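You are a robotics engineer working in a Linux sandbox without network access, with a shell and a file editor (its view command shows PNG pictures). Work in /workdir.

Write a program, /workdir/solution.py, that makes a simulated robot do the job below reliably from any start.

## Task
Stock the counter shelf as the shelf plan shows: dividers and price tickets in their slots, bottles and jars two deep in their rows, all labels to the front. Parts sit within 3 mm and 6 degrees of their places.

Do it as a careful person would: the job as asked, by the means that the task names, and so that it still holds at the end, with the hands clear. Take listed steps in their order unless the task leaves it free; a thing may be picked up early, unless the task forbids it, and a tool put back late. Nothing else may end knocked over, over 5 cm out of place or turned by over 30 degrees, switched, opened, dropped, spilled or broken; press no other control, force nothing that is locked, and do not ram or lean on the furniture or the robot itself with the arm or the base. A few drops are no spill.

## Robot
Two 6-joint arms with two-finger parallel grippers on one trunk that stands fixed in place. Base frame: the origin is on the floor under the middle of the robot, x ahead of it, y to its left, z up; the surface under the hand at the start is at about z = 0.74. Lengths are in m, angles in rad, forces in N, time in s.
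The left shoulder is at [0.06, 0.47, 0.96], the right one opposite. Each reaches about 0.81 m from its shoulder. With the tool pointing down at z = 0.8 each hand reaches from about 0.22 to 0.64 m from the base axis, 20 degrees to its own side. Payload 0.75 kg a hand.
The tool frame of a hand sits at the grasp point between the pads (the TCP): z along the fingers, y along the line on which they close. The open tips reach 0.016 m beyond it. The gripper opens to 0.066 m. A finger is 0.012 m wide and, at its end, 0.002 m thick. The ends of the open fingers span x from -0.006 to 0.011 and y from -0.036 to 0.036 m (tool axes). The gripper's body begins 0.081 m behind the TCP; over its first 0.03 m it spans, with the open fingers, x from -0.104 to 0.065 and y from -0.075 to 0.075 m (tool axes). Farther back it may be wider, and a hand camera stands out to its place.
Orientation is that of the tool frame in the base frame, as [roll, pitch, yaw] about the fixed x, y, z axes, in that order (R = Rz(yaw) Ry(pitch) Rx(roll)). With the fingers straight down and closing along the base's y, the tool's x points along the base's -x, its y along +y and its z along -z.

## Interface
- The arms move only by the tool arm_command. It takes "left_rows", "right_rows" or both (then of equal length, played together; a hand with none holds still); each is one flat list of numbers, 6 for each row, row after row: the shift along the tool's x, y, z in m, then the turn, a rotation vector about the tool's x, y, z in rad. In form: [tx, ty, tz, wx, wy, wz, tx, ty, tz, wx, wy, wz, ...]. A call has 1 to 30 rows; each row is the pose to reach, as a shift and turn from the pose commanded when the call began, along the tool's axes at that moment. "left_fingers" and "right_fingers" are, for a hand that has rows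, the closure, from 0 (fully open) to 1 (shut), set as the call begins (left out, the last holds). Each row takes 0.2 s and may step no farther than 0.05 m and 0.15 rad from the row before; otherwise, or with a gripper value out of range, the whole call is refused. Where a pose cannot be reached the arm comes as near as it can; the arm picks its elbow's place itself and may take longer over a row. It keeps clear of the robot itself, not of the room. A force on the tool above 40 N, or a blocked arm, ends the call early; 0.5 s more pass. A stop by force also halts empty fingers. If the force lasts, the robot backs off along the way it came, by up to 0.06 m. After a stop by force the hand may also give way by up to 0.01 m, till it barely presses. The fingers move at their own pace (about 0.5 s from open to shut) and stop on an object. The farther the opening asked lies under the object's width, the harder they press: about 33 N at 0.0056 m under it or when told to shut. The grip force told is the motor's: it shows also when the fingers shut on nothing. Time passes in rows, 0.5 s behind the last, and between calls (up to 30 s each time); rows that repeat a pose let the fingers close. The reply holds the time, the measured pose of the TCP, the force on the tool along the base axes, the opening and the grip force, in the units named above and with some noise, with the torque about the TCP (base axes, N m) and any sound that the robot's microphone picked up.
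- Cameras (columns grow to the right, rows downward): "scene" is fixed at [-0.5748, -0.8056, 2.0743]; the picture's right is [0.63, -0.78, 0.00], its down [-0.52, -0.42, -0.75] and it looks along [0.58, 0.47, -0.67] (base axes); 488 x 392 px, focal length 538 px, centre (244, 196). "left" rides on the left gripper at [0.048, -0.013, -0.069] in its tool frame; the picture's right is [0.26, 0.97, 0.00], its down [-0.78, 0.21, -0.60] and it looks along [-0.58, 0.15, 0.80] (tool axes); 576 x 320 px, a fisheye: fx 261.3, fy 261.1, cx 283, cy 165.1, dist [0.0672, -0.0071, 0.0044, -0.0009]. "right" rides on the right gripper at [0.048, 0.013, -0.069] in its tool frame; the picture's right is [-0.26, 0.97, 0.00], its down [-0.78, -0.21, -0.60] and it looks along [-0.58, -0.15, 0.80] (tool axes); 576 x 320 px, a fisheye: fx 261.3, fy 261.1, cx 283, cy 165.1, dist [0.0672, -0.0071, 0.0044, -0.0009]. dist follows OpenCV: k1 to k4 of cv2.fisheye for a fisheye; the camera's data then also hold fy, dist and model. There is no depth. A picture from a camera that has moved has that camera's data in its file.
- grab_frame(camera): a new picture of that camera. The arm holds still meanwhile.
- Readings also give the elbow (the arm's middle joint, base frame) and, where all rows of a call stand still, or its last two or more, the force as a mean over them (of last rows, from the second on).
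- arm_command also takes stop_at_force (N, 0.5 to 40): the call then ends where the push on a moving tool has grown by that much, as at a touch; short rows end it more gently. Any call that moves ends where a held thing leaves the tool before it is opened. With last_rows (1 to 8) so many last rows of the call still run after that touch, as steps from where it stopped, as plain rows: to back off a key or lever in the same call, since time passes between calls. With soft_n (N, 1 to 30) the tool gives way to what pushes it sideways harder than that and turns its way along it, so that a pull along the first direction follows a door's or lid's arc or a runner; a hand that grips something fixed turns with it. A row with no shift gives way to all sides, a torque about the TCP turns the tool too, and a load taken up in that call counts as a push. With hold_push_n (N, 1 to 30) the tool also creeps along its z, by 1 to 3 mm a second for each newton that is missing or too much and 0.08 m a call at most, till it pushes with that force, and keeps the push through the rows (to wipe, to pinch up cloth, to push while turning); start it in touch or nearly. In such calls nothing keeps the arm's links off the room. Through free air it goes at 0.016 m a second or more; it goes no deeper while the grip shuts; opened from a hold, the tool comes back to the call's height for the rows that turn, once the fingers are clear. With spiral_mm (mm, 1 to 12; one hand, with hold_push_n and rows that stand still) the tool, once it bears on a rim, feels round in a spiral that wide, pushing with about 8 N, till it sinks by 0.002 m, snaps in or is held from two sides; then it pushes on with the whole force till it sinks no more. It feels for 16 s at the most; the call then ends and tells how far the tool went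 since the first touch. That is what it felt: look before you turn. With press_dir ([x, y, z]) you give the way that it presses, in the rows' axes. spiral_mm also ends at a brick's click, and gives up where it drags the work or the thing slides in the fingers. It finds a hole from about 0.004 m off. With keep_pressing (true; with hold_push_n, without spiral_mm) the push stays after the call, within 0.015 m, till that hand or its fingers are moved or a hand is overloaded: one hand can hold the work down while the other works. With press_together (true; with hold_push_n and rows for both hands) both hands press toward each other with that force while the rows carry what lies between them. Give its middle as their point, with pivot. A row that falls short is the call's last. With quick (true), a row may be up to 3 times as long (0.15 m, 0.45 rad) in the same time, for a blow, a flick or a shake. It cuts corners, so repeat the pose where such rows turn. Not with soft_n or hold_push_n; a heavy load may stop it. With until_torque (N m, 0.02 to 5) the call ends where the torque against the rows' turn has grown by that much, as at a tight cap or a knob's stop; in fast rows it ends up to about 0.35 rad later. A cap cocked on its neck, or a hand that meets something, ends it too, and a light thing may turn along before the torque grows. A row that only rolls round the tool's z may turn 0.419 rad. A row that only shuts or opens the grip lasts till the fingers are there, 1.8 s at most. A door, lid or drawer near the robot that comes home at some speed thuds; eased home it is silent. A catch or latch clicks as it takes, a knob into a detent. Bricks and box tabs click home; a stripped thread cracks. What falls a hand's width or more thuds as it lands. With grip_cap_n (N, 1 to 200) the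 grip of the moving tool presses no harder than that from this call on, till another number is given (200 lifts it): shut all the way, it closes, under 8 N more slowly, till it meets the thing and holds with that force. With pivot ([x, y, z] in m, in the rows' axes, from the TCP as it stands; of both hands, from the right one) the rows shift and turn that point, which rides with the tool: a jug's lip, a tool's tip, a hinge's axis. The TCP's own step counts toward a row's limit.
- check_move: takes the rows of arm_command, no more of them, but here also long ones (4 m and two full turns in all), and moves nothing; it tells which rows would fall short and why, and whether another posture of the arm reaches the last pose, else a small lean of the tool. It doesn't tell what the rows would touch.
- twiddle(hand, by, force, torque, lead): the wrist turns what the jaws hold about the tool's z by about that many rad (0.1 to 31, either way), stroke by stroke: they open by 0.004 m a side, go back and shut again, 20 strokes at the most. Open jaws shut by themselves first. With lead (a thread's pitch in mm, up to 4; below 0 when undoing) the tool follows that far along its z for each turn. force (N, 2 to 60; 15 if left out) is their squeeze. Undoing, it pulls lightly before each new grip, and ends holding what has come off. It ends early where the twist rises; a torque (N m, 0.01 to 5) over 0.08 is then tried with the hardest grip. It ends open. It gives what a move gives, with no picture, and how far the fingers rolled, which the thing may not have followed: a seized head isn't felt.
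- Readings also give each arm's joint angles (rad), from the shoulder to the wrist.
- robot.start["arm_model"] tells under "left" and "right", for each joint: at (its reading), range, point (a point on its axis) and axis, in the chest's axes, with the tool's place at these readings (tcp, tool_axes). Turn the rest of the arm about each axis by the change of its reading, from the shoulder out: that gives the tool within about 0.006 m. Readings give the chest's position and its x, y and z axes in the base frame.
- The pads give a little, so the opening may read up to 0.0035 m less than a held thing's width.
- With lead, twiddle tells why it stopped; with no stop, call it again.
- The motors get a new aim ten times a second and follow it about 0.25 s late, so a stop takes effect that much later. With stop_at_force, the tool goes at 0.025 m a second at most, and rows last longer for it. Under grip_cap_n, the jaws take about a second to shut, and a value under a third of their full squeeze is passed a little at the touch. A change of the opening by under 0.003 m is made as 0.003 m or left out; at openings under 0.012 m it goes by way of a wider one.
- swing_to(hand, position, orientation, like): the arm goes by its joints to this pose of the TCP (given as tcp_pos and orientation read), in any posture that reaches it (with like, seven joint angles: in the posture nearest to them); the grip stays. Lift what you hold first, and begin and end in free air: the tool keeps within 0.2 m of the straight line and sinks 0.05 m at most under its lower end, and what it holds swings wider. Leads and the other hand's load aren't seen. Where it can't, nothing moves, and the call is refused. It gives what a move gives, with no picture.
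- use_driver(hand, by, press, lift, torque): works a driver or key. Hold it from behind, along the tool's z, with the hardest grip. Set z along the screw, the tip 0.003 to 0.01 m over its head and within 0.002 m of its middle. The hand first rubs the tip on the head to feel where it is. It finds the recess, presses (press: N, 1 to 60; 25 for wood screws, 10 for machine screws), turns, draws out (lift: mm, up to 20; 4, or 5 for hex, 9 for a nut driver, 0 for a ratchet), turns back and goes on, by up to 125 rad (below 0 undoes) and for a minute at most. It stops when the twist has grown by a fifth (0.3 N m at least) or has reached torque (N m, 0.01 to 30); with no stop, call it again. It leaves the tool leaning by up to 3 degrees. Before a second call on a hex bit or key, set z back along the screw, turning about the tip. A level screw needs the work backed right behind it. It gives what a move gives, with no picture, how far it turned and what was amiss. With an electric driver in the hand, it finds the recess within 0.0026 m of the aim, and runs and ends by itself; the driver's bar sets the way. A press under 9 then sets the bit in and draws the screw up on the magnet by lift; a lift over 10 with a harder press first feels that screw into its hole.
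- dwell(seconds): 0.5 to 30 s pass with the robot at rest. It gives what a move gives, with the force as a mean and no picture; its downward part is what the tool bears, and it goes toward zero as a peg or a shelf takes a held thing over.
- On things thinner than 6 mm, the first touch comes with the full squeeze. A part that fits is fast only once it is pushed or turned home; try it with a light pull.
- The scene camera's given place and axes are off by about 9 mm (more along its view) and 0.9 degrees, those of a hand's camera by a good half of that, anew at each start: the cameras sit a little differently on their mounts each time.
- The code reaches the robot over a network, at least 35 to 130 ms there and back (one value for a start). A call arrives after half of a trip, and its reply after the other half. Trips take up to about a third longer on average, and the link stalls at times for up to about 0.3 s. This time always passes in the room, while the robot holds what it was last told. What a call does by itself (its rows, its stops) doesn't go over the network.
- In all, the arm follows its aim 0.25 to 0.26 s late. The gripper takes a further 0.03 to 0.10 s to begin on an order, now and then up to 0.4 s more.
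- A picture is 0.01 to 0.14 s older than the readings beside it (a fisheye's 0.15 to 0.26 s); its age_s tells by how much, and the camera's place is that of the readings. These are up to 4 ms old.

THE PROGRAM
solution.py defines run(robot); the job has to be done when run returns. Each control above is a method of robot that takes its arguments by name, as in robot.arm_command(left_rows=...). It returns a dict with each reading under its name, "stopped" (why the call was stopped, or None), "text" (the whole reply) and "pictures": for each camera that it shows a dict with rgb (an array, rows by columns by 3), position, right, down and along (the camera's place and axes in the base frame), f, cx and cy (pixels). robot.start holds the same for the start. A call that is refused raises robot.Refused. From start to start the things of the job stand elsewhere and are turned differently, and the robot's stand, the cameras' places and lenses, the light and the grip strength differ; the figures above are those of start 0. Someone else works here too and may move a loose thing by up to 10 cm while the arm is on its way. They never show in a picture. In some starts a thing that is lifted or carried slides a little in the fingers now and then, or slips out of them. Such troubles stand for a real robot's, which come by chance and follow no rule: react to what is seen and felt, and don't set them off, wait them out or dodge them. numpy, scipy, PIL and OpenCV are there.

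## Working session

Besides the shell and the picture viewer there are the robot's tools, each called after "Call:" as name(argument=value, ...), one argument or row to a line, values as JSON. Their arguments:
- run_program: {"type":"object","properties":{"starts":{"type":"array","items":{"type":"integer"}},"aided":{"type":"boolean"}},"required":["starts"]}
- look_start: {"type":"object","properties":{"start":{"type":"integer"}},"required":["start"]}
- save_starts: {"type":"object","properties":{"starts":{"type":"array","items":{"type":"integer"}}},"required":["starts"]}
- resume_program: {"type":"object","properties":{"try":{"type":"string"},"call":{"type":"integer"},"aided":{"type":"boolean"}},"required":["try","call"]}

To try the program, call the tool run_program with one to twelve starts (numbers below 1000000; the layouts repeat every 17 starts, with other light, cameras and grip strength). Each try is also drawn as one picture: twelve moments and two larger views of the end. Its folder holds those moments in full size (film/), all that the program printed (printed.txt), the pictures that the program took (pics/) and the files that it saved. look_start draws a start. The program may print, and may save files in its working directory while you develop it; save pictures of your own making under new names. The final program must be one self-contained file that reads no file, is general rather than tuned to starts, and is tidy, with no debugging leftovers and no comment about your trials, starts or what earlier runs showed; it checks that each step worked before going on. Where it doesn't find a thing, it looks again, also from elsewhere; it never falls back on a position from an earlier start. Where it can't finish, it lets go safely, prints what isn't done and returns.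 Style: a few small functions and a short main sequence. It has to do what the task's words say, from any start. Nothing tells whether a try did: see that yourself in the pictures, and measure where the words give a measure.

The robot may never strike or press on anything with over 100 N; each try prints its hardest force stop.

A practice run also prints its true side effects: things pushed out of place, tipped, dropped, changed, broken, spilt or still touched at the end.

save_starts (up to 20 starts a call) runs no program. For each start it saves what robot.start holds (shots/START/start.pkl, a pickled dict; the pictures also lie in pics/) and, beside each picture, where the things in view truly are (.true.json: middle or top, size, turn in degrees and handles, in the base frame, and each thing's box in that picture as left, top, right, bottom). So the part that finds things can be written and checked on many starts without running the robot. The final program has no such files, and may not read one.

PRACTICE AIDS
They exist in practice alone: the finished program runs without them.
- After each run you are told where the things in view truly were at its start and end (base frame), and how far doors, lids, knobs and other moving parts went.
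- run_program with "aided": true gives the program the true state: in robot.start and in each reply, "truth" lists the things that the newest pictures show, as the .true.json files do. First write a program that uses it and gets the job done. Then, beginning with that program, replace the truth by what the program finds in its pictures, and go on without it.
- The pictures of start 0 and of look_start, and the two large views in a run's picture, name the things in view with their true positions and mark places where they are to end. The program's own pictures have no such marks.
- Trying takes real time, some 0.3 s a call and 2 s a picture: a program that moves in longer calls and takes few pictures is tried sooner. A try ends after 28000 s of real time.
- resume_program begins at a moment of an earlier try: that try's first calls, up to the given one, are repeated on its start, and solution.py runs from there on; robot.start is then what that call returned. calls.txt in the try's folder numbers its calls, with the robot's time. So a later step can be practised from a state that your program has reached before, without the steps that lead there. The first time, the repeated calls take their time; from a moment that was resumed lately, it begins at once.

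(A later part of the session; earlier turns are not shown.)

```bash
cd /workdir && cat src/a_geometry.py src/b_view.py
```

```text
"""Stock the counter shelf: dividers, price tickets, bottles and jars, as the shelf plan shows.

All places are in the shelf's frame: origin under the middle of the red rail's front, x into the
shelf, y to the left, z up from the floor. Each arm first calibrates itself on the shelf's edges.
"""
import cv2
import numpy as np
from scipy.ndimage import gaussian_filter1d
from scipy.spatial.transform import Rotation

X, Y, Z = np.eye(3)


class Trouble(Exception):
    """A step did not work."""


# ---------------------------------------------------------------- poses

def turn(axis, angle):
    """Rotation matrices about axis 0, 1 or 2, for any array of angles."""
    R = np.zeros(np.shape(angle) + (3, 3))
    i, j = (axis + 1) % 3, (axis + 2) % 3
    R[..., axis, axis] = 1
    R[..., i, i] = R[..., j, j] = np.cos(angle)
    R[..., j, i] = np.sin(angle)
    R[..., i, j] = -np.sin(angle)
    return R


def pose(p=(0, 0, 0), R=np.eye(3)):
    p, R = np.asarray(p, float), np.asarray(R, float)
    T = np.zeros(np.broadcast_shapes(p.shape[:-1], R.shape[:-2]) + (4, 4))
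    T[..., :3, :3], T[..., :3, 3], T[..., 3, 3] = R, p, 1
    return T


def upright(x, y, z, yaw=0.):
    return pose((x, y, z), turn(2, yaw))


def inv(T):
    return np.linalg.inv(T)


def apply(T, points):
    return np.asarray(points, float) @ np.swapaxes(T[..., :3, :3], -1, -2) + (T[..., None, :3, 3] if T.ndim > 2 else T[:3, 3])


def shifted(T, by):
    return pose(T[..., :3, 3] + by, T[..., :3, :3])


def nudge(T, twist):
    """T after a shift and a turn along its own axes."""
    return T @ pose(twist[:3], cv2.Rodrigues(np.array(twist[3:6], float))[0])


def between(A, B):
    """The twist with which nudge takes A to B."""
    D = inv(A) @ B
    return np.concatenate([D[..., :3, 3], Rotation.from_matrix(D[..., :3, :3]).as_rotvec()], -1)


def yaw_of(T):
    return np.arctan2(T[..., 1, 0], T[..., 0, 0])


def wrap(angle):
    return (angle + np.pi) % (2 * np.pi) - np.pi


def unit(v):
    return v / np.linalg.norm(v, axis=-1, keepdims=True)


def aim(heading, tilt, roll=0.):
    """Tool axes leaning by tilt from straight down toward heading. At roll 0 the camera is underneath."""
    return turn(2, heading) @ turn(1, np.pi - np.asarray(tilt)) @ turn(2, roll)


def lattice(*axes):
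    return np.stack(np.meshgrid(*axes, indexing='ij'), -1).reshape(-1, len(axes))


def jacobian(f, x, step=1e-5):
    r = f(x)
    return r, np.stack([(f(x + step * e) - r) / step for e in np.eye(len(x))], -1)


def solve(f, spread, x=None, rounds=3, outlier=1.):
    """Robust least squares on f(x), with x held near zero by its spread. Gives x, its information and f(x)."""
    spread = np.asarray(spread, float)
    x = np.zeros(len(spread)) if x is None else x
    for _ in range(rounds):
        r, J = jacobian(f, x)
        w = 1 / (1 + (r / outlier) ** 2)
        H = J.T @ (J * w[:, None]) + np.diag(spread ** -2)
        x = x - np.linalg.solve(H, J.T @ (w * r) + x / spread ** 2)
    return x, H, f(x)


# ---------------------------------------------------------------- solids

def block(low, high, T=np.eye(4)):
    """A solid is its middle's pose, its half sizes and a radius that is added round about its z."""
    low, high = np.array(low, float), np.array(high, float)
    return T @ pose((low + high) / 2), abs(high - low) / 2, 0.


def column(radius, low, high, T):
    return T @ pose((0, 0, (low + high) / 2)), np.array([0, 0, (high - low) / 2]), radius


def ball(middle, radius):
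    return pose(middle), np.zeros(3), radius


def skin(solid):
    """Points spread over a solid's surface."""
    T, half, radius = solid
    grid = lattice(np.linspace(-1, 1, 3 if radius else 5), (-1, 0, 1), (-1, 0, 1))
    return apply(T, grid * half + radius * unit(grid * (1, 1, 0) + 1e-9))


def distance(points, solid):
    T, half, radius = solid
    if not half.any():
        return np.linalg.norm(points - T[:3, 3], axis=-1) - radius
    d = abs((points - T[:3, 3]) @ T[:3, :3]) - half
    side = np.hypot(np.maximum(d[..., 0], 0), np.maximum(d[..., 1], 0)) - radius
    return np.hypot(np.maximum(side, 0), np.maximum(d[..., 2], 0)) + np.minimum(np.maximum(side, d[..., 2]), 0)


def gap(points, radii, solids, most=.04):
    """The least distance from balls to solids, up to most."""
    out = np.full(points.shape[:-2], most)
    if points.size:
        low, high = points.reshape((-1,) + points.shape[-2:]).min(0), points.reshape((-1,) + points.shape[-2:]).max(0)
        for T, half, radius in solids:
            size = abs(T[:3, :3]) @ half + radius + most + radii[:, None]
            near = ((low < T[:3, 3] + size) & (high > T[:3, 3] - size)).all(1)
            if near.any():
                out = np.minimum(out, (distance(points[..., near, :], (T, half, radius)) - radii[near]).min(-1))
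    return out


def hidden(eye, points, solids):
    """Which points lie behind one of the solids, as seen from eye."""
    out = np.zeros(np.broadcast_shapes(np.shape(eye), points.shape)[:-1], bool)
    for T, half, radius in solids:
        start, way = (eye - T[:3, 3]) @ T[:3, :3], (points - eye) @ T[:3, :3] + 1e-12
        size = half + (radius, radius, 0 if half.any() else radius)
        a, b = (-size - start) / way, (size - start) / way
        enter, leave = np.minimum(a, b), np.maximum(a, b)
        if radius:
            flat = (way[..., :2] ** 2).sum(-1)
            mid = -(way * start)[..., :2].sum(-1) / flat
            spread = np.sqrt(np.maximum(mid ** 2 - ((start[..., :2] ** 2).sum(-1) - radius ** 2) / flat, 0))
            enter[..., 0], leave[..., 0] = mid - spread, mid + spread
        enter, leave = enter.max(-1), leave.min(-1)
        out |= (enter < leave) & (leave > 0) & (enter < 1 - .002 / np.linalg.norm(way, axis=-1))
    return out


# ---------------------------------------------------------------- kinematics

LIMITS = np.array([[-3.054, -1.815, .035, -3.054, -1.833, -3.054], [3.054, 1.222, 3.107, 3.054, 2.199, 3.054]])
UPPER_ARM, ELBOW_BEND, FOREARM, HAND = np.hypot(.0595, .3), np.arctan2(.0595, .3), .3, .1998


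def shoulder(side):
    return np.array([.06, .47 * side, .96])


def links(side, q):
    """Frames of the elbow, the wrist and the tool for joint angles q, in the base frame."""
    upper = turn(2, -side * q[..., 0]) @ turn(1, q[..., 1])
    elbow = pose(shoulder(side) + upper @ (.0595, 0, .3), upper @ turn(1, q[..., 2]))
    wrist = elbow @ pose((0, 0, FOREARM), turn(2, -side * q[..., 3]) @ turn(1, q[..., 4]))
    return elbow, wrist, wrist @ pose((0, 0, HAND), turn(2, -side * q[..., 5]))


def inverse_kinematics(side, T):
    """Joint angles for tool poses T, with the elbow up and the wrist bent forward; nan out of reach."""
    w = T[..., :3, 3] - HAND * T[..., :3, 2] - shoulder(side)
    heading, r = np.arctan2(w[..., 1], w[..., 0]), np.hypot(w[..., 0], w[..., 1])
    c = (r ** 2 + w[..., 2] ** 2 - UPPER_ARM ** 2 - FOREARM ** 2) / (2 * UPPER_ARM * FOREARM)
    bend = np.arccos(np.where(abs(c) < 1, c, np.nan))
    lean = np.arctan2(r, w[..., 2]) - np.arctan2(FOREARM * np.sin(bend), UPPER_ARM + FOREARM * c)
    M = np.swapaxes(turn(2, heading) @ turn(1, lean + bend), -1, -2) @ T[..., :3, :3]
    return np.stack([-side * heading, lean - ELBOW_BEND, bend + ELBOW_BEND, -side * np.arctan2(M[..., 1, 2], M[..., 0, 2]),
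                     np.arccos(np.clip(M[..., 2, 2], -1, 1)), -side * np.arctan2(M[..., 2, 1], -M[..., 2, 0])], -1)


# ---------------------------------------------------------------- pictures

# A finger in the tool frame, y from its pad: two convex parts, and the corners of its outline.
FINGER_PARTS = [np.array([[9.2, 0, 16], [-1.1, 0, 16], [-26, 6, -60], [-26, 24, -60], [21.5, 25.5, -42], [21, 3, -40]]) / 1000,
                np.array([[x, y, z] for x, z in [(0, -70), (0, -40), (22, -40), (28, -47), (29, -56), (27, -70)] for y in (3, 25)]) / 1000]
FINGER_OUTLINE = np.array([[16.3, 15.6, -20], [9, .06, 16], [-1.18, -.11, 15.64], [-16.35, 3.78, -30]]) / 1000


def both_fingers(points, opening):
    return [(points + Y * opening / 2) * (1, side, 1) for side in (1, -1)]


class View:
    """A picture of a hand's fisheye camera; T is the camera's place."""

    def __init__(self, picture, arm):
        self.rgb = picture['rgb'].astype(np.float32)
        self.size = np.array(self.rgb.shape[1::-1])
        self.focal = np.array([picture['f'], picture['fy']])
        self.centre = np.array([picture['cx'], picture['cy']]) - .5
        self.lens = np.r_[np.array(picture['dist'])[::-1], 1]
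        self.q, self.opening = arm.q, arm.opening
        self.locate(arm)

    def locate(self, arm):
        """Take the camera's place and the fingers' shadow from the arm's present calibration."""
        self.mount, self.T = arm.mount, arm.tool(self.q) @ arm.mount
        mask = np.zeros(self.rgb.shape[:2], np.uint8)
        t = np.linspace(0, 1, 9)[:, None, None, None]
        for part in FINGER_PARTS:
            for V in both_fingers(part, self.opening):
                uv = self.project((V[:, None] * t + V * (1 - t)).reshape(-1, 3), self.mount)
                cv2.fillConvexPoly(mask, cv2.convexHull(np.int32(uv.clip(-900, 1500))), 1)
        v, u = np.indices(mask.shape)
        mask[np.hypot(u - self.centre[0], v - self.centre[1]) > 298] = 1
        mask[[0, -1]] = mask[:, [0, -1]] = 1
        self.free = np.float32(cv2.dilate(mask, np.ones((7, 7))) == 0)

    def project(self, points, T=None):
        T = self.T if T is None else T
        P = (np.asarray(points, float) - T[:3, 3]) @ T[:3, :3]
        r = np.hypot(P[..., 0], P[..., 1]) + 1e-12
        angle = np.minimum(np.arctan2(r, P[..., 2]), 1.5)
        return P[..., :2] * (angle * np.polyval(self.lens, angle ** 2) / r)[..., None] * self.focal + self.centre

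    def rays(self, uv):
        xy = (np.asarray(uv, float) - self.centre) / self.focal
        angle = d = np.linalg.norm(xy, axis=-1, keepdims=True) + 1e-12
        for _ in range(8):
            angle = d / np.polyval(self.lens, angle ** 2)
        return np.concatenate([xy / d * np.sin(angle), np.cos(angle)], -1) @ self.T[:3, :3].T

    def on_level(self, uv, z):
        """Where the rays of these pixels meet the height z."""
        d = self.rays(uv)
        return self.T[:3, 3] + d * (z - self.T[2, 3]) / np.minimum(d[..., 2:], -1e-3)

    def sees(self, uv):
        return sample(self.free, uv) > .99

    def shows(self, points, solids):
        return self.sees(self.project(points)) & ~hidden(self.T[:3, 3], points, solids)


def sample(image, uv):
    uv = np.asarray(uv, np.float32)
    flat = uv.reshape(-1, 2)
    padded = np.concatenate([flat, np.zeros((1024 - len(flat) % 1024, 2), np.float32)]).reshape(-1, 1024, 2)
    out = cv2.remap(image, padded, None, cv2.INTER_LINEAR)
    return out.reshape((-1,) + image.shape[2:])[:len(flat)].reshape(uv.shape[:-1] + image.shape[2:])


def edge(a, b, count, inward=(0, 0, 0), colour=(0, 0, 0)):
    """Rows of point, direction, inward direction and the step in colour that is met on going inward."""
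    a, b = np.array(a, float), np.array(b, float)
    t = (np.arange(count)[:, None] + .5) / count
    return np.c_[a + t * (b - a), np.tile(np.r_[unit(b - a), inward, colour], (count, 1))]


def edge_normals(view, edges, T):
    """Pixels of the edge points and the inward normals there, for a camera at T."""
    uv = view.project(edges[:, :3], T)
    normal = unit(view.project(edges[:, :3] + 1e-3 * edges[:, 3:6], T) - uv + 1e-9)[:, ::-1] * (1, -1)
    inward = ((view.project(edges[:, :3] + 1e-3 * edges[:, 6:9], T) - uv) * normal).sum(1)
    return uv, normal * np.where(inward < 0, -1, 1)[:, None]


def strips(image, uv, normal, reach):
    """The picture along each normal in half pixels, averaged a little along the edge."""
    steps = np.arange(-reach - 2, reach + 2.01, .5)
    along = normal[:, None, None, ::-1] * (1, -1) * np.array([-1.5, 0, 1.5])[:, None, None]
    values = sample(image, uv[:, None, None] + steps[:, None] * normal[:, None, None] + along).mean(1)
    return steps, gaussian_filter1d(values, 1.2, axis=1)


def strongest(steps, slope, reach):
    """Place and height of each row's best peak within reach; the height is 0 where there is none."""
    slope = np.where(abs(steps) <= reach + .5, slope, -1e9)
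    k = np.argmax(slope * np.exp(-.15 * (steps / reach) ** 2), 1)
    a, b, c = (slope[np.arange(len(k)), k + i] for i in (-1, 0, 1))
    peak = (np.minimum(a, c) > -1e8) & (b >= np.maximum(a, c))
    return steps[k] + .25 * peak * (a - c) / np.minimum(a - 2 * b + c, -1e-6), b * peak


def edge_slopes(view, edges, uv, normal, reach):
    """The step in colour along each normal: of the kind that the edge names, or of any kind if it names none."""
    steps, values = strips(view.rgb, uv, normal, reach)
    slope = 2 * np.gradient(values, axis=1)
    named = np.einsum('nsc,nc->ns', slope, edges[:, 9:12])
    return steps, np.where(edges[:, 9:12].any(1)[:, None], named, np.linalg.norm(slope, axis=2) / 1.7)


def find_edges(view, edges, T, reach):
    """Seek each edge point along its normal. Gives the pixels found, the normals and the edges' strength."""
    uv, normal = edge_normals(view, edges, T)
    offset, strength = strongest(*edge_slopes(view, edges, uv, normal, reach), reach)
    return uv + offset[:, None] * normal, normal, strength
```

```bash
cd /workdir && cat src/c_arm.py
```

```text
# ---------------------------------------------------------------- an arm

OPEN, PAD = .066, np.array([.004, 0, .011])
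# Balls (x, y, z, radius) in the tool frame: along a finger's two ridges and its knuckle, and in the left hand's body.
FINGER_BALLS = np.array([(x, 1 + .22 * d, 15 - d, 1.5 + .2 * d) for d in (0, 3, 7, 12, 18, 25, 34, 45, 58)
                         for x in (8, -.14 * d)] + [(17, 14, -53, 13), (10, 14, -70, 14), (-13, 14, -62, 14)]) / 1000
HAND_BALLS = np.array([(0, y, -102, 26) for y in (-54, -27, 0, 27, 54)] + [(52, -13, -82, 15), (36, -13, -95, 13)]
                      + [(-80, y, -118, 27) for y in (-14, 14)] + [(-48, 0, -125, 26), (0, 0, -150, 42), (0, 0, -200, 45)]) / 1000


def hand_balls(opening, side):
    return (np.vstack([*both_fingers(FINGER_BALLS[:, :3], opening), HAND_BALLS[:, :3] * (1, side, 1)]),
            np.r_[FINGER_BALLS[:, 3], FINGER_BALLS[:, 3], HAND_BALLS[:, 3]])


def comfort(q):
    """How far joint angles keep from their limits, a straight elbow and a straight wrist; -1 out of reach."""
    margins = np.concatenate([q - LIMITS[0] - .08, LIMITS[1] - q - .08, q[..., 2:3] - ELBOW_BEND - .18, q[..., 4:5] - .18], -1)
    return np.nan_to_num(margins.min(-1), nan=-1)


class Arm:
    """One arm with its calibration. q is what the motors read, T the true place of the tool, hold the load's place in it."""

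    def __init__(self, robot, name):
        self.robot, self.name, self.side = robot, name, 1 if name == 'left' else -1
        self.base, self.offset = np.eye(4), np.zeros(6)
        along, right = unit(np.array([-.577, .153 * self.side, .802])), np.array([.256 * self.side, .967, 0])
        right = unit(right - along * (right @ along))
        self.mount = pose((.048, -.013 * self.side, -.0695), np.c_[right, np.cross(along, right), along])
        self.heading, self.bias = np.ones(6), np.zeros(6)
        self.load = self.hold = None
        self.read(robot.start)
        self.command = self.target = self.q

    def read(self, reply):
        """Take the readings; the finer reading of the TCP smooths the encoders' steps."""
        q = np.delete(reply[self.name + '_joint angles'], 2)
        at = np.array(reply[self.name + '_tcp_pos'])
        self.q = q + solve(lambda d: (links(self.side, q + d)[2][:3, 3] - at) / .00015, [.0006] * 6, rounds=1, outlier=1e3)[0]
        self.opening = reply[self.name + '_opening']
        if self.load:
            self.load.T = self.T @ self.hold

    def tool(self, q):
        return self.base @ links(self.side, q + self.offset)[2]

    @property
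    def T(self):
        return self.tool(self.q)

    @property
    def shoulder(self):
        return apply(self.base, shoulder(self.side))

    @property
    def home(self):
        return self.base @ pose((.24, .47 * self.side, 1.06), aim(0, 0))

    def joints(self, T):
        return inverse_kinematics(self.side, inv(self.base) @ T) - self.offset

    def drawn_in(self, T, stretch=.595):
        """Tool poses moved level toward the shoulder as far as it takes to bring them within reach."""
        w = T[..., :3, 3] - HAND * T[..., :3, 2] - self.shoulder
        out = np.hypot(w[..., 0], w[..., 1])
        too_far = np.maximum(out - np.sqrt(np.maximum(stretch ** 2 - w[..., 2] ** 2, 0)), 0)
        return shifted(T, -w * (1, 1, 0) * (too_far / out)[..., None])

    def raised(self, T, height):
        """Joint angles for a tool pose, with only the shoulder lifted by this height."""
        return self.joints(T) - np.eye(6)[1] * height / np.hypot(*(T[:2, 3] - self.shoulder[:2]))

    def balls(self, q, opening):
        """Middles and radii of balls that fill the forearm, the fingers and the hand."""
        elbow, _, tool = (self.base @ T for T in links(self.side, q + self.offset))
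        forearm = apply(elbow, np.outer(np.linspace(.05, FOREARM, 7), Z))
        local, radii = hand_balls(opening, self.side)
        return np.concatenate([forearm, apply(tool, local)], -2), np.r_[[.04] * 7, radii]

    def solids(self, q=None, opening=None):
        return [ball(*b) for b in zip(*self.balls(self.q if q is None else q, self.opening if opening is None else opening))]

    def clearance(self, q, opening, solids, load=()):
        """The room between the solids and the arm, with a load given as solids in the tool frame."""
        room = gap(*self.balls(q, opening), solids)
        for points in map(skin, load):
            room = np.minimum(room, gap(apply(self.tool(q), points), np.zeros(len(points)), solids))
        return room

    def look(self):
        return View(self.robot.grab_frame(camera=self.name)['pictures'][self.name], self)

    def lag(self, q, heading):
        """By how much joints that move this way rest off their command, from friction and weight."""
        out = np.hypot(*(links(self.side, q)[1][:2, 3] - shoulder(self.side)[:2]))
        rising = np.array([.002, .012 + .066 * out, .016, .002, .002, .003])
        falling = np.array([-.002, .004, .001, -.001, -.002, -.003])
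        return np.where(heading < 0, rising, falling) + self.bias

    def swing(self, q):
        T = links(self.side, q)[2]
        self.read(self.robot.swing_to(hand=self.name, position=T[:3, 3].tolist(), like=np.insert(q, 2, 0).tolist(),
                                      orientation=Rotation.from_matrix(T[:3, :3]).as_euler('xyz').tolist()))
        self.command, self.target = q, self.q

    def send(self, commands, opening=None):
        """Play joint commands as rows, putting in more rows where a step would be too long."""
        rows, options = [self.command], {}
        for q in commands:
            step = between(*links(self.side, np.array([rows[-1], q]))[2])
            count = int(max(np.linalg.norm(step[:3]) / .04, np.linalg.norm(step[3:]) / .12)) + 1
            rows += list(np.linspace(rows[-1], q, count + 1)[1:])
        if opening is not None:
            options[self.name + '_fingers'] = float(np.clip(1 - opening / OPEN, 0, 1))
        for first in range(0, len(rows) - 1, 30):
            poses = links(self.side, np.array(rows[first:first + 31]))[2]
            options[self.name + '_rows'] = between(poses[0], poses[1:]).ravel().tolist()
            reply = self.robot.arm_command(**options)
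            self.read(reply)
            self.command = rows[first + len(poses) - 1]
            if reply['stopped']:
                self.swing(self.q)
                raise Trouble(f'the {self.name} arm {reply["stopped"]}')

    def grip(self, opening):
        self.send([self.command] * 2, opening)

    def follow(self, path, rest=1, opening=None):
        """Lead the joints along a path, with each command set ahead by the joint's lag."""
        commands, before = [], self.target
        for q in path:
            moving = abs(q - before) > .001
            self.heading = np.where(moving, np.sign(q - before), self.heading)
            before = np.where(moving, q, before)
            commands.append(q - self.lag(q, self.heading))
        self.target = path[-1]
        self.send(commands + commands[-1:] * rest, opening)

    def straight(self, q, goal):
        """Joint angles along the tool's straight way from q to a pose."""
        start = self.tool(q)
        step = between(start, goal)
        t = np.linspace(0, 1, int(max(np.linalg.norm(step[:3]) / .005, np.linalg.norm(step[3:]) / .03)) + 2)[:, None]
        return self.joints(start @ pose(t * step[:3], Rotation.from_rotvec(t * step[3:]).as_matrix()))

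    def paced(self, path, pace):
        """The path in rows that each move the tool by about pace."""
        T = self.tool(path)
        step = between(T[:-1], T[1:])
        size = np.max([np.linalg.norm(step[:, :3], axis=1), np.linalg.norm(step[:, 3:], axis=1) / 3, abs(np.diff(path, axis=0)).max(1) / 4], 0)
        length = np.r_[0, np.cumsum(size + 1e-9)]
        at = np.linspace(0, length[-1], int(length[-1] / pace) + 2)[1:]
        return np.stack([np.interp(at, length, joint) for joint in path.T], 1)

    def line(self, goal, pace=.012):
        path = self.straight(self.target, goal)
        if np.isnan(path).any():
            raise Trouble(f'the {self.name} arm does not reach that far')
        self.follow(self.paced(path, pace))

    def miss(self, goal, point=(0, 0, 0)):
        return apply(self.T, point) - apply(goal, point)

    def settle(self, target, point=(0, 0, 0), within=(.001, .001, .002), tries=5):
        """Rest with a point of the tool frame at its place for these joint angles. Joints stick, so each try starts afresh from above."""
        goal = self.tool(target)
        back = self.joints(self.drawn_in(shifted(goal, Z * .008), .604)) - target
        back[2:] = np.copysign(np.maximum(abs(back[2:]), .014), back[2:])
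        for attempt in range(tries + 1):
            self.follow([target + back * s for s in (1, 1, .7, .45, .25, .1, 0)] if attempt else self.paced(np.array([self.target, target]), .004))
            if np.linalg.norm(self.miss(goal, point) / within) < 1:
                return True
            self.bias = self.bias + .5 * (self.q - target).clip(-.02, .02)
        return False

    def level_way(self, start, goal):
        """Joint angles between two postures along which a load stays upright."""
        t = np.linspace(0, 1, 30)
        wrists = (self.base @ links(self.side, np.linspace(start, goal, 30) + self.offset)[1])[:, :3, 3]
        first, last = self.tool(np.array([start, goal]))[:, :3, :3]
        R = Rotation.from_rotvec(np.outer(t, Rotation.from_matrix(last @ first.T).as_rotvec())).as_matrix() @ first
        return self.joints(pose(wrists + HAND * R[:, :, 2], R))

    def route(self, start, goal, solids, opening=OPEN, load=()):
        """Legs of a clear way between two postures, over the top where need be; None if there is none."""
        if np.isnan([start, goal]).any():
            return None
        ends = self.tool(np.array([start, goal]))
        margins = np.minimum(self.clearance(np.array([start, goal]), opening, solids, load) - .004, .018)
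        for height in np.arange(ends[:, 2, 3].min(), 1.25, .02):
            for stretch in .602, .56, .5:
                tops = self.drawn_in(shifted(ends, np.outer(np.maximum(height - ends[:, 2, 3], 0), Z)), stretch)
                up, down = self.straight(start, tops[0]), self.straight(goal, tops[1])[::-1]
                if np.isnan(up).any() or np.isnan(down).any():
                    continue
                across = self.level_way(up[-1], down[0]) if load else np.linspace(up[-1], down[0], 30)
                whole = np.vstack([up, across, down])
                if comfort(whole).min() > -.1 and abs(np.diff(whole, axis=0)).max() < .3 and all(
                        self.clearance(leg, opening, solids, load).min() > margin for leg, margin in zip((across, up, down), (.018, *margins))):
                    return [leg for leg in (up, across, down) if abs(leg[-1] - leg[0]).max() > .01] or [np.array([start, goal])]
        return None

    def go(self, goal, solids):
        """Go to a posture by a clear way, more slowly with a load."""
        legs = self.route(self.target, goal, solids, self.opening, self.load.solids(self.hold) if self.load else ())
        if legs is None:
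            raise Trouble(f'the {self.name} arm finds no clear way')
        self.bias = np.zeros(6)
        self.follow(np.vstack([np.vstack([self.paced(leg, .024 if self.load else .036), leg[-1]]) for leg in legs]))

    def look_at(self, marks, toward, reach, solids):
        """Take a picture of the marks, as nearly as can be from this far off in the direction toward."""
        choices = lattice(np.radians(np.arange(-180, 180, 12)), np.radians(np.arange(0, 111, 10)), (0, np.pi), (.8, 1, 1.25, 1.6, 2.1))
        R = aim(*choices[:, :3].T)
        back = -R @ unit(np.array([-.62, .16 * self.side, .77]))
        eyes = np.mean(marks, 0) + back * reach * choices[:, 3:]
        q = self.joints(pose(eyes - R @ self.mount[:3, 3], R))
        cost = (3 * ((back - unit(np.array(toward, float))) ** 2).sum(1) + abs(np.log(choices[:, 3]))
                + .05 * abs(q - self.q).sum(1) + .1 * np.maximum(abs(q[:, 3]) - 1.5, 0))
        fit = np.flatnonzero(comfort(q) > 0)
        fit = fit[np.argsort(cost[fit])][:500]
        fit = fit[self.clearance(q[fit], OPEN, solids) > .022]
        cost = cost[fit] + 3 * hidden(eyes[fit, None], marks, [s for s in solids if distance(marks, s).min() > 0]).mean(1)
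        for k in fit[np.argsort(cost)][:6]:
            if self.route(self.target, q[k], solids):
                if self.opening < OPEN - .003:
                    self.grip(OPEN)
                self.go(q[k], solids)
                return self.look()
        raise Trouble(f'the {self.name} arm finds no place to look from')

    def park(self, solids):
        if abs(self.joints(self.home) - self.target).max() > .2:
            self.go(self.joints(self.home), solids)
```

```bash
cd /workdir && cat src/d_shelf.py src/e_things.py
```

```text
# ---------------------------------------------------------------- the shelf, and calibration on it

COUNTER, FLOOR, RAIL_TOP, SIDE_TOP, BACK_TOP = .740, .770, .782, .815, .8395
RAIL, DEPTH, INNER, OUTER = .020, .160, .200, .206
DIVIDER_SLOTS = (.12, .04, -.04, -.12)
TICKET_SLOTS = {'coriander': .12, 'tandoori': 0., 'herb': -.08, 'cheese': -.16}
SHELF = [block((0, -OUTER, COUNTER), (RAIL, OUTER, RAIL_TOP - .001)),
         block((DEPTH, -OUTER, COUNTER), (DEPTH + .006, OUTER, BACK_TOP)),
         block((RAIL, INNER, COUNTER), (DEPTH, OUTER, SIDE_TOP)),
         block((RAIL, -INNER, COUNTER), (DEPTH, -OUTER, SIDE_TOP))]
REDDER, LESS_RED, DARKER, LIGHTER = (0, -.6, -.4), (1, 0, 0), (-.4, -.3, -.3), (.4, .3, .3)


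def slot_edges(eye, middle, half, counts, colour):
    out = []
    for axis in (0, 1):
        for sign in (1, -1):
            normal = np.eye(3)[axis] * sign
            along = np.eye(3)[1 - axis] * half[1 - axis] * (.9 if counts[axis] > 2 else .5)
            p = np.array(middle) + normal * half[axis] - Z * .00045
            if (eye - p) @ normal > eye[2] - p[2]:
                p += .00045 * (normal + Z)
            out.append(edge(p - along, p + along, counts[axis], -normal, colour))
    return out


def shelf_edges(eye):
    """The shelf's edges that show well from this place."""
    out = [edge((DEPTH, -INNER, FLOOR), (DEPTH, INNER, FLOOR), 40, -X, LIGHTER),
           edge((DEPTH, -OUTER, BACK_TOP), (DEPTH, OUTER, BACK_TOP), 30, -Z, DARKER)]
    if not -.01 < eye[0] < 0:
        out.append(edge((0, -OUTER, RAIL_TOP), (0, OUTER, RAIL_TOP), 40, X, LESS_RED if eye[0] < 0 else REDDER))
    if not RAIL < eye[0] < 2 * RAIL:
        out.append(edge((RAIL, -OUTER, RAIL_TOP), (RAIL, OUTER, RAIL_TOP), 40, -X, REDDER if eye[0] < RAIL else LESS_RED))
    if not 0 < eye[0] < RAIL:
        x, z = (0, COUNTER + .001) if eye[0] < 0 else (RAIL, FLOOR)
        out.append(edge((x, -OUTER, z), (x, OUTER, z), 30, Z, REDDER))
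    for s in (1, -1):
        within = s * eye[1] < OUTER
        out.append(edge((.002, s * OUTER, RAIL_TOP), (RAIL - .002, s * OUTER, RAIL_TOP), 4, -s * Y, REDDER if within else LESS_RED))
        out.append(edge((2 * RAIL, s * INNER, FLOOR), (DEPTH - .005, s * INNER, FLOOR), 8, -s * Y, LIGHTER))
        if within and eye[0] < -.02:
            out.append(edge((0, s * OUTER, COUNTER + .005), (0, s * OUTER, RAIL_TOP - .003), 4, -s * Y, REDDER))
        if s * eye[1] < INNER - .02:
            out.append(edge((RAIL + .005, s * INNER, SIDE_TOP), (DEPTH - .005, s * INNER, SIDE_TOP), 8, -Z, DARKER))
    for y in DIVIDER_SLOTS:
        out += slot_edges(eye, (.0898, y, FLOOR), (.0622, .0025), (1, 12), DARKER)
    for y in TICKET_SLOTS.values():
        out += slot_edges(eye, (.0098, y, RAIL_TOP), (.003, .0308), (7, 2), (-1, 0, 0))
    return np.vstack(out)


def seek_shelf(view, span, step):
    """The camera's place after a search for the red rail, the pale floor and the slots, within span of the guess."""
    r, g, b = cv2.split(cv2.GaussianBlur(view.rgb, (0, 0), 1.5) + 8)
    red, pale = np.float32((r > 1.7 * g) & (r > 1.6 * b)), np.float32((b > 1.05 * r) & (b > 110) & (b < 1.5 * r))
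    lines = cv2.morphologyEx(np.log(g), cv2.MORPH_BLACKHAT, np.ones((11, 11))).clip(0, .3) / .3
    lines = cv2.GaussianBlur(lines * cv2.dilate(pale, np.ones((9, 9))), (0, 0), 2)
    clues = [(lattice((.003, .017), np.linspace(-.2, .2, 21), [RAIL_TOP]), 4 * red - 2),
             (lattice(np.arange(.035, .16, .03), np.linspace(-.19, .19, 14), [FLOOR]), pale - .5),
             (lattice(np.arange(.035, .15, .02), DIVIDER_SLOTS, [FLOOR]), 4 * lines),
             (lattice((.005, .015), (-.22, -.215, .215, .22), [RAIL_TOP]), -2 * red)]
    shifts = lattice(np.arange(-span, span, step), np.arange(-span, span, step), [0])
    yaws = np.radians(np.arange(-4, 4.1, 2) if span < .1 else np.arange(-12, 12.1, 3))
    score = np.array([sum(sample(image * view.free, view.project(P @ turn(2, yaw).T + shifts[:, None])).sum(1)
                          for P, image in clues) for yaw in yaws])
    i, k = np.unravel_index(score.argmax(), score.shape)
    return inv(upright(*shifts[k], yaws[i])) @ view.T


def track_shelf(view, T, reaches, boxes=(), spread=(.01,) * 3 + (.04,) * 3):
    """Fit the camera's place to the shelf's edges. Gives it, its information and the share of edges that agree."""
    guess, x = T, None
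    for reach in reaches:
        edges = shelf_edges(T[:3, 3])
        edges = edges[view.sees(view.project(edges[:, :3], T)) & ~hidden(T[:3, 3], edges[:, :3], SHELF + list(boxes))]
        uv, normal, strength = find_edges(view, edges, T, reach)
        good = (strength > 3) & view.sees(uv)
        x, H, r = solve(lambda x: ((view.project(edges[good, :3], nudge(guess, x)) - uv[good]) * normal[good]).sum(1) * 4 / reach, spread, x)
        T = nudge(guess, x)
    return T, H, (abs(r) < 2).sum() / max(len(edges), 60)


def fit_mount(arm, views):
    """The camera's place on the hand, from the open fingers' outline in the mean of some pictures."""
    view = views[0]
    grey = np.mean([v.rgb for v in views], (0, 3), np.float32)
    edges = np.vstack([part for a, b, c, d in both_fingers(FINGER_OUTLINE, view.opening)
                       for part in (edge(a, a + .95 * (b - a), 16, X), edge((3 * b + c) / 4, (b + 3 * c) / 4, 4, Z),
                                    edge(c + .06 * (d - c), d, 16, -X))])
    edges[:, 6:9] = np.cross(edges[:, 3:6], edges[:, :3] - arm.mount[:3, 3]) * np.sign(-edges[:, 1:2])
    uv, normal = edge_normals(view, edges, arm.mount)
    shifts = lattice(*[np.arange(-.016, .0161, .001)] * 3)
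    tries = view.project(edges[:, :3] - shifts[:, None], arm.mount)
    light = np.log(cv2.GaussianBlur(grey, (0, 0), 1.5) + 15)
    score = np.minimum(sample(light, tries + 2.5 * normal) - sample(light, tries - 2.5 * normal), .6).mean(1)
    x = np.r_[shifts[score.argmax()] @ arm.mount[:3, :3], 0, 0, 0]
    for reach in (6, 4, 3, 2):
        uv, normal = edge_normals(view, edges, nudge(arm.mount, x))
        steps, values = strips(grey, uv, normal, reach)
        offset, strength = strongest(steps, np.gradient(values, axis=1), reach)
        uv, good = uv + offset[:, None] * normal, strength > 2
        x, H, r = solve(lambda x: ((view.project(edges[good, :3], nudge(arm.mount, x)) - uv[good]) * normal[good]).sum(1) * 2,
                        [.005] * 6, x, outlier=reach / 2)
    if (abs(r) < 2).sum() < 40:
        raise Trouble(f'the {arm.name} camera does not show its fingers')
    return nudge(arm.mount, x), H


def whitening(information, floor):
    """The matrix that puts an error in units of its spread, given a fit's information and a further covariance."""
    return np.linalg.cholesky(inv(inv(information) + floor)).T


def fit_arm(arm, sightings, mount, mount_information):
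    """Fit the joints' offsets, the base's place and the camera's mount to the camera places found on the shelf."""
    q, seen = np.array([s[0] for s in sightings]), np.array([s[1] for s in sightings])
    weights = []
    for joints, T, H in sightings:
        J = jacobian(lambda d: between(T, arm.tool(joints + d) @ mount), np.zeros(6))[1]
        weights.append(whitening(H / 4, J @ J.T * .0008 ** 2 + np.diag([.0002] * 3 + [.0005] * 3) ** 2))
    mount_weight = whitening(mount_information / 4, np.diag([.0001] * 3 + [.0005] * 3) ** 2)
    level = upright(*arm.base[:2, 3], 0, yaw_of(arm.base))

    def take(x):
        arm.offset, arm.base, arm.mount = np.r_[0, x[:5]], nudge(level, x[5:11]), nudge(mount, x[11:])

    def errors(x):
        take(x)
        return np.r_[np.einsum('nij,nj->ni', weights, between(seen, arm.tool(q) @ arm.mount)).ravel(), mount_weight @ x[11:]]

    spread = [.01, .01, .05, .05, .05] + [.2, .2, .003, .0005, .0005, .2] + [.003] * 3 + [.006] * 3
    x = solve(errors, spread, outlier=1e3)[0]
    x, _, r = solve(errors, spread, x, outlier=2.5)
    take(x)
    return np.sqrt((r[:-6].reshape(-1, 6) ** 2).mean(1))


def unsurveyed():
    """Room that the goods and the posters may fill, for as long as they have not been looked at."""
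    return [block((-.3, -.8, .7), (.6, .8, .85)), block((0, .2, .7), (.6, .8, .945)), block((.25, -.8, .7), (.6, .15, 1.02))]


def first_sighting(arm, view, span):
    """The best fit of the shelf in a view; the slots repeat, so the lanes beside the best guess are tried as well."""
    if span > .1:
        view.T = seek_shelf(view, span, .008)
    guess = seek_shelf(view, .04, .003)
    fits = [track_shelf(view, shifted(guess, Y * shift), (8, 8, 6, 4, 3, 2, 2)) for shift in ((0, -.08, .08) if span > .1 else (0,))]
    return max(fits, key=lambda fit: fit[2])


def find_shelf(arm):
    """Set the arm's base roughly, from a picture taken high over the counter."""
    for x, y, heading in (.36, .06, -.3), (.42, -.02, -.6), (.32, .16, 0), (.44, .14, -.3):
        T = arm.drawn_in(pose((x, y * arm.side, 1.08), aim(heading * arm.side, .75, np.pi)))
        arm.swing(inverse_kinematics(arm.side, T))
        arm.grip(OPEN)
        arm.base = upright(-.48, 0, 0)
        view = arm.look()
        T, _, share = first_sighting(arm, view, .2)
        if share > .7:
            seen = T @ inv(arm.T @ arm.mount)
            ahead = apply(inv(seen), (DEPTH / 2, 0, FLOOR))
            arm.base = shifted(arm.base, ((DEPTH / 2, 0, FLOOR) - ahead) * (1, 1, 0))
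            return view
    raise Trouble(f'the {arm.name} camera does not find the shelf')


def calibrate(arm):
    """Look at the shelf in many postures, and fit the arm's model to what is seen."""
    views = [find_shelf(arm)]
    for heading, tilt, roll in np.radians([(60, 45, 220), (20, 60, 180), (-20, 60, 180), (-40, 60, 220), (-60, 15, 220),
                                           (-60, 0, 40), (60, 15, 40), (60, 30, -40)]):
        R = aim(-heading * arm.side, tilt, roll * arm.side)
        ray = R @ (-.33, .09 * arm.side, .94)
        eye = np.array([.06, .05 * arm.side, FLOOR]) - ray * .26 / -ray[2]
        for lift in (0, .03, .06):
            q = arm.joints(arm.drawn_in(pose(eye + lift * Z - R @ arm.mount[:3, 3], R), .585))
            if comfort(q) > 0 and arm.clearance(q, OPEN, unsurveyed()) > .03 and arm.route(arm.q, q, unsurveyed()):
                arm.go(q, unsurveyed())
                views.append(arm.look())
                break
    mount, information = fit_mount(arm, views)
    arm.mount, sightings = mount, {}
    for view in views + views:
        view.locate(arm)
        T, H, share = track_shelf(view, view.T, (6, 4, 3, 2, 2)) if len(sightings) > 3 else first_sighting(arm, view, .04)
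        if share > .72:
            sightings[view] = view.q, T, H
            errors = fit_arm(arm, list(sightings.values()), mount, information)
    if len(sightings) < 5 or np.median(errors) > 2:
        raise Trouble(f'the {arm.name} arm cannot be calibrated on the shelf')
    print(arm.name[0], len(sightings), errors.max().round(1), end=' ')  # DEV
    return views


# ---------------------------------------------------------------- the goods

class Thing:
    """One of the goods. T is the pose of the middle of its top; its print faces its own -y."""
    STANDING = (.005, .005, .0007, .01, .004, .1)

    def __init__(self, T, name=None):
        self.T, self.name, self.stocked = T, name, False

    def __str__(self):
        return ' '.join(filter(None, (self.name, type(self).__name__.lower())))

    def marks(self):
        """Points on its upper part that a look should take in."""
        return np.vstack([skin(solid) for solid in self.solids()])[::2]

    def identify(self, views, solids):
        """Name the thing by its colours, and tell whether they fit its kind."""
        return True

    def visible_edges(self, view, T, solids):
        edges = self.edges(apply(inv(T), view.T[:3, 3]))
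        return edges[view.shows(apply(T, edges[:, :3]), solids)]

    def search(self, views, twists, solids=()):
        """The pose, among these nudges of the present one, whose edges show most strongly."""
        score = 0
        for view in views:
            edges = self.visible_edges(view, self.T, solids)
            uv, normal = edge_normals(view, edges, inv(self.T) @ view.T)
            J = jacobian(lambda x: (view.project(edges[:, :3], inv(nudge(self.T, x)) @ view.T) * normal).sum(1), np.zeros(6))[1]
            steps, slope = edge_slopes(view, edges, uv, normal, 40)
            slope = np.sqrt(slope.clip(0, 25)) * view.sees(uv[:, None] + steps[:, None] * normal[:, None])
            at = np.rint((twists @ J.T - steps[0]) * 2).astype(int).clip(0, len(steps) - 1)
            score = score + slope[np.arange(len(edges)), at].sum(1)
        return nudge(self.T, twists[np.argmax(score)])

    def track(self, views, solids=(), spread=STANDING, reaches=(4, 3, 2, 2), start=None):
        """Fit the pose to the edges in the views. Gives it, its covariance and the share of edges that agree."""
        x = None if start is None else between(self.T, start)
        for reach in reaches:
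            T, found, count = self.T if x is None else nudge(self.T, x), [], 0
            for view in views:
                edges = self.visible_edges(view, T, solids)
                uv, normal, strength = find_edges(view, edges, inv(T) @ view.T, reach)
                good = (strength > 2.5) & view.sees(uv)
                found.append((view, edges[good, :3], uv[good], normal[good]))
                count += len(edges)
            x, H, r = solve(lambda x: np.concatenate([((view.project(P, inv(nudge(self.T, x)) @ view.T) - uv) * normal).sum(1)
                                                      for view, P, uv, normal in found]) * 3 / reach, spread, x)
        return nudge(self.T, x), inv(H), (abs(r) < 1.8).sum() / max(count, 20)


class Plate(Thing):
    """A flat part: LENGTH along its x, THICK along its y."""

    def solids(self, T=None):
        x, y, T = self.LENGTH / 2, self.THICK / 2, self.T if T is None else T
        return [block((cut - x, -y, -self.HEIGHT), (x - cut, y, cut - self.ROUND / 2), T) for cut in {0, self.ROUND / 2}]

    @classmethod
    def grasps(cls):
        """Tool poses with the pads on the two faces, just under the top, and a cost for each."""
        heading, tilt, roll, shift = lattice((0, np.pi), np.radians(np.arange(0, 76, 5)), (0, np.pi), cls.SHIFTS).T
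        R = aim(heading, tilt, roll)
        return pose(np.outer(shift * np.cos(heading), X) - .013 * Z - R @ PAD, R), .2 * abs(tilt - .4) + .5 * abs(shift) / cls.LENGTH

    def outline(self):
        """Corners (x, 0, z), clockwise as seen from the front."""
        arc = np.linspace(0, np.pi / 2, 4 if self.ROUND else 1)
        right = np.c_[self.LENGTH / 2 - self.ROUND * (1 - np.sin(arc)), 0 * arc, -self.ROUND * (1 - np.cos(arc))]
        right = np.vstack([right, (self.LENGTH / 2, 0, -self.HEIGHT)])
        return np.vstack([right[::-1] * (-1, 1, 1), right])

    def edges(self, eye):
        corners, out = self.outline(), []
        ahead = np.roll(corners, -1, 0)
        normals = np.cross(unit(ahead - corners), Y)
        facing = ((eye - corners) * normals).sum(1) > 0
        for k, (a, b, normal) in enumerate(zip(corners, ahead, normals)):
            count = int(np.linalg.norm(b - a) / .005) + 1
            for side in (1, -1):
                shift, face_shows = Y * side * self.THICK / 2, side * eye[1] > self.THICK / 2
                if face_shows and facing[k]:
                    out.append(edge(a + shift, b + shift, count, -side * Y, LIGHTER if normal[2] > .7 else (0, 0, 0)))
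                elif face_shows or facing[k]:
                    out.append(edge(a + shift, b + shift, count, -normal if face_shows else -side * Y))
            if facing[k] != facing[k - 1]:
                out.append(edge(a - Y * self.THICK / 4, a + Y * self.THICK / 4, 3, -normal - normals[k - 1]))
        return np.vstack(out)

    @classmethod
    def candidates(cls, view, middle, span):
        """Poses, best first, at which the view shows a strip like this part's top edge."""
        size, gap = int(span * 2000), int(cls.THICK * 1000) + 1
        length = int((cls.LENGTH - cls.ROUND) * 1000)
        grid = lattice(np.arange(size), np.arange(size), [0])[:, [1, 0, 2]] / 1000 + (middle[0] - span, middle[1] - span, cls.STORED)
        uv = view.project(grid).reshape(size, size, 2)
        top, free = sample(cls.shade(view.rgb + 10), uv), sample(view.free, uv)
        found = []
        for yaw in np.arange(-90, 90, 1.5):
            M = cv2.getRotationMatrix2D((size / 2, size / 2), yaw, 1)
            image = cv2.blur(cv2.warpAffine(top, M, (size, size), borderMode=cv2.BORDER_REPLICATE), (5, 3))
            ridge = np.minimum(image - np.roll(image, gap, 0), image - np.roll(image, -gap, 0)).clip(-.05, .15) / .15
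            ridge *= cv2.erode(cv2.warpAffine(free, M, (size, size)), np.ones((2 * gap + 1, 1)))
            beyond = cv2.blur(ridge, (14, 1)).clip(0)
            score = cv2.blur(ridge, (length, 1)) - .3 * (np.roll(beyond, length // 2 + 14, 1) + np.roll(beyond, -length // 2 - 14, 1))
            for v, u in np.argwhere((score > .35) & (score == cv2.dilate(score, np.ones((15, 31))))):
                xy = cv2.invertAffineTransform(M) @ (u, v, 1) / 1000 + middle[:2] - span
                found.append((score[v, u], upright(*xy, cls.STORED, np.radians(yaw))))
        out = []
        for _, T in sorted(found, key=lambda f: -f[0]):
            if all((abs(between(other, T)[:2]) > (.8 * cls.LENGTH, .015)).any() for other in out):
                out.append(T)
        return out


class Divider(Plate):
    LENGTH, THICK, HEIGHT, ROUND, STORED = .124, .004, .064, .014, .810
    COUNT, SOUGHT_AT, OPENING, SUNK, SHIFTS = 4, (0, .32, .79), .024, .014, (0, -.015, -.03, -.042)
    DIP = .010
    SEEN_FROM = (-.3, -.3, 1), (-.6, .4, 1), (0, -.6, 1), (-1, 0, 1), (0, .3, 1)

    @staticmethod
    def shade(rgb):
        return np.log(rgb[..., 2]) - .6 * np.log(rgb[..., 0])


class Ticket(Plate):
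    LENGTH, THICK, HEIGHT, ROUND, STORED = .060, .005, .048, 0, .796
    COUNT, SOUGHT_AT, OPENING, SUNK, SHIFTS = 4, (-.1, 0, .78), .018, .012, (.01, 0, -.01, -.02)
    DIP = .007
    SEEN_FROM = (-.7, -.2, 1), (-.7, .2, 1), (-.4, -.5, 1), (-.4, .5, 1), (-1, 0, .8)
    # The logarithm of each header's colour, against the paper below it.
    HEADERS = {'coriander': (-.8, -.7, -.5), 'tandoori': (0, -1, -1.1), 'herb': (-.7, -.1, -.9), 'cheese': (.2, -.1, -1.4)}

    @staticmethod
    def shade(rgb):
        return .6 * np.log(rgb.min(2))

    def edges(self, eye):
        header = edge((-.027, -.0025, -.017), (.027, -.0025, -.017), 10, -Z, (0, .3, .7))
        return np.vstack([super().edges(eye)] + [header] * int(eye[1] < -.4 * eye[2]))

    def identify(self, views, solids):
        self.T = self.T @ upright(0, 0, 0, np.pi * (self.T[0, 1] < 0))
        points = apply(self.T, lattice(np.arange(-.027, .028, .002), [-.0025], (-.004, -.009, -.014, -.021, -.028, -.035))).reshape(-1, 2, 3, 3)
        view = max(views, key=lambda v: v.shows(points, solids).mean() * -unit(v.T[:3, 3] - self.T[:3, 3]) @ self.T[:3, 1])
        header, paper = np.log(sample(view.rgb, view.project(points)) + 12).swapaxes(0, 1).reshape(2, -1, 3)
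        paper = np.percentile(paper, 80, 0)
        header = np.median(header[np.argsort(header.min(1))[:len(header) // 3]], 0) - paper + 1e-6
        self.name = min(self.HEADERS, key=lambda name: np.linalg.norm(unit(header) - unit(np.array(self.HEADERS[name]))))
        self.dev = header, paper  # DEV
        return np.linalg.norm(header) > .35 and unit(header) @ unit(np.array(self.HEADERS[self.name])) > .9 and np.ptp(paper) < .4
```

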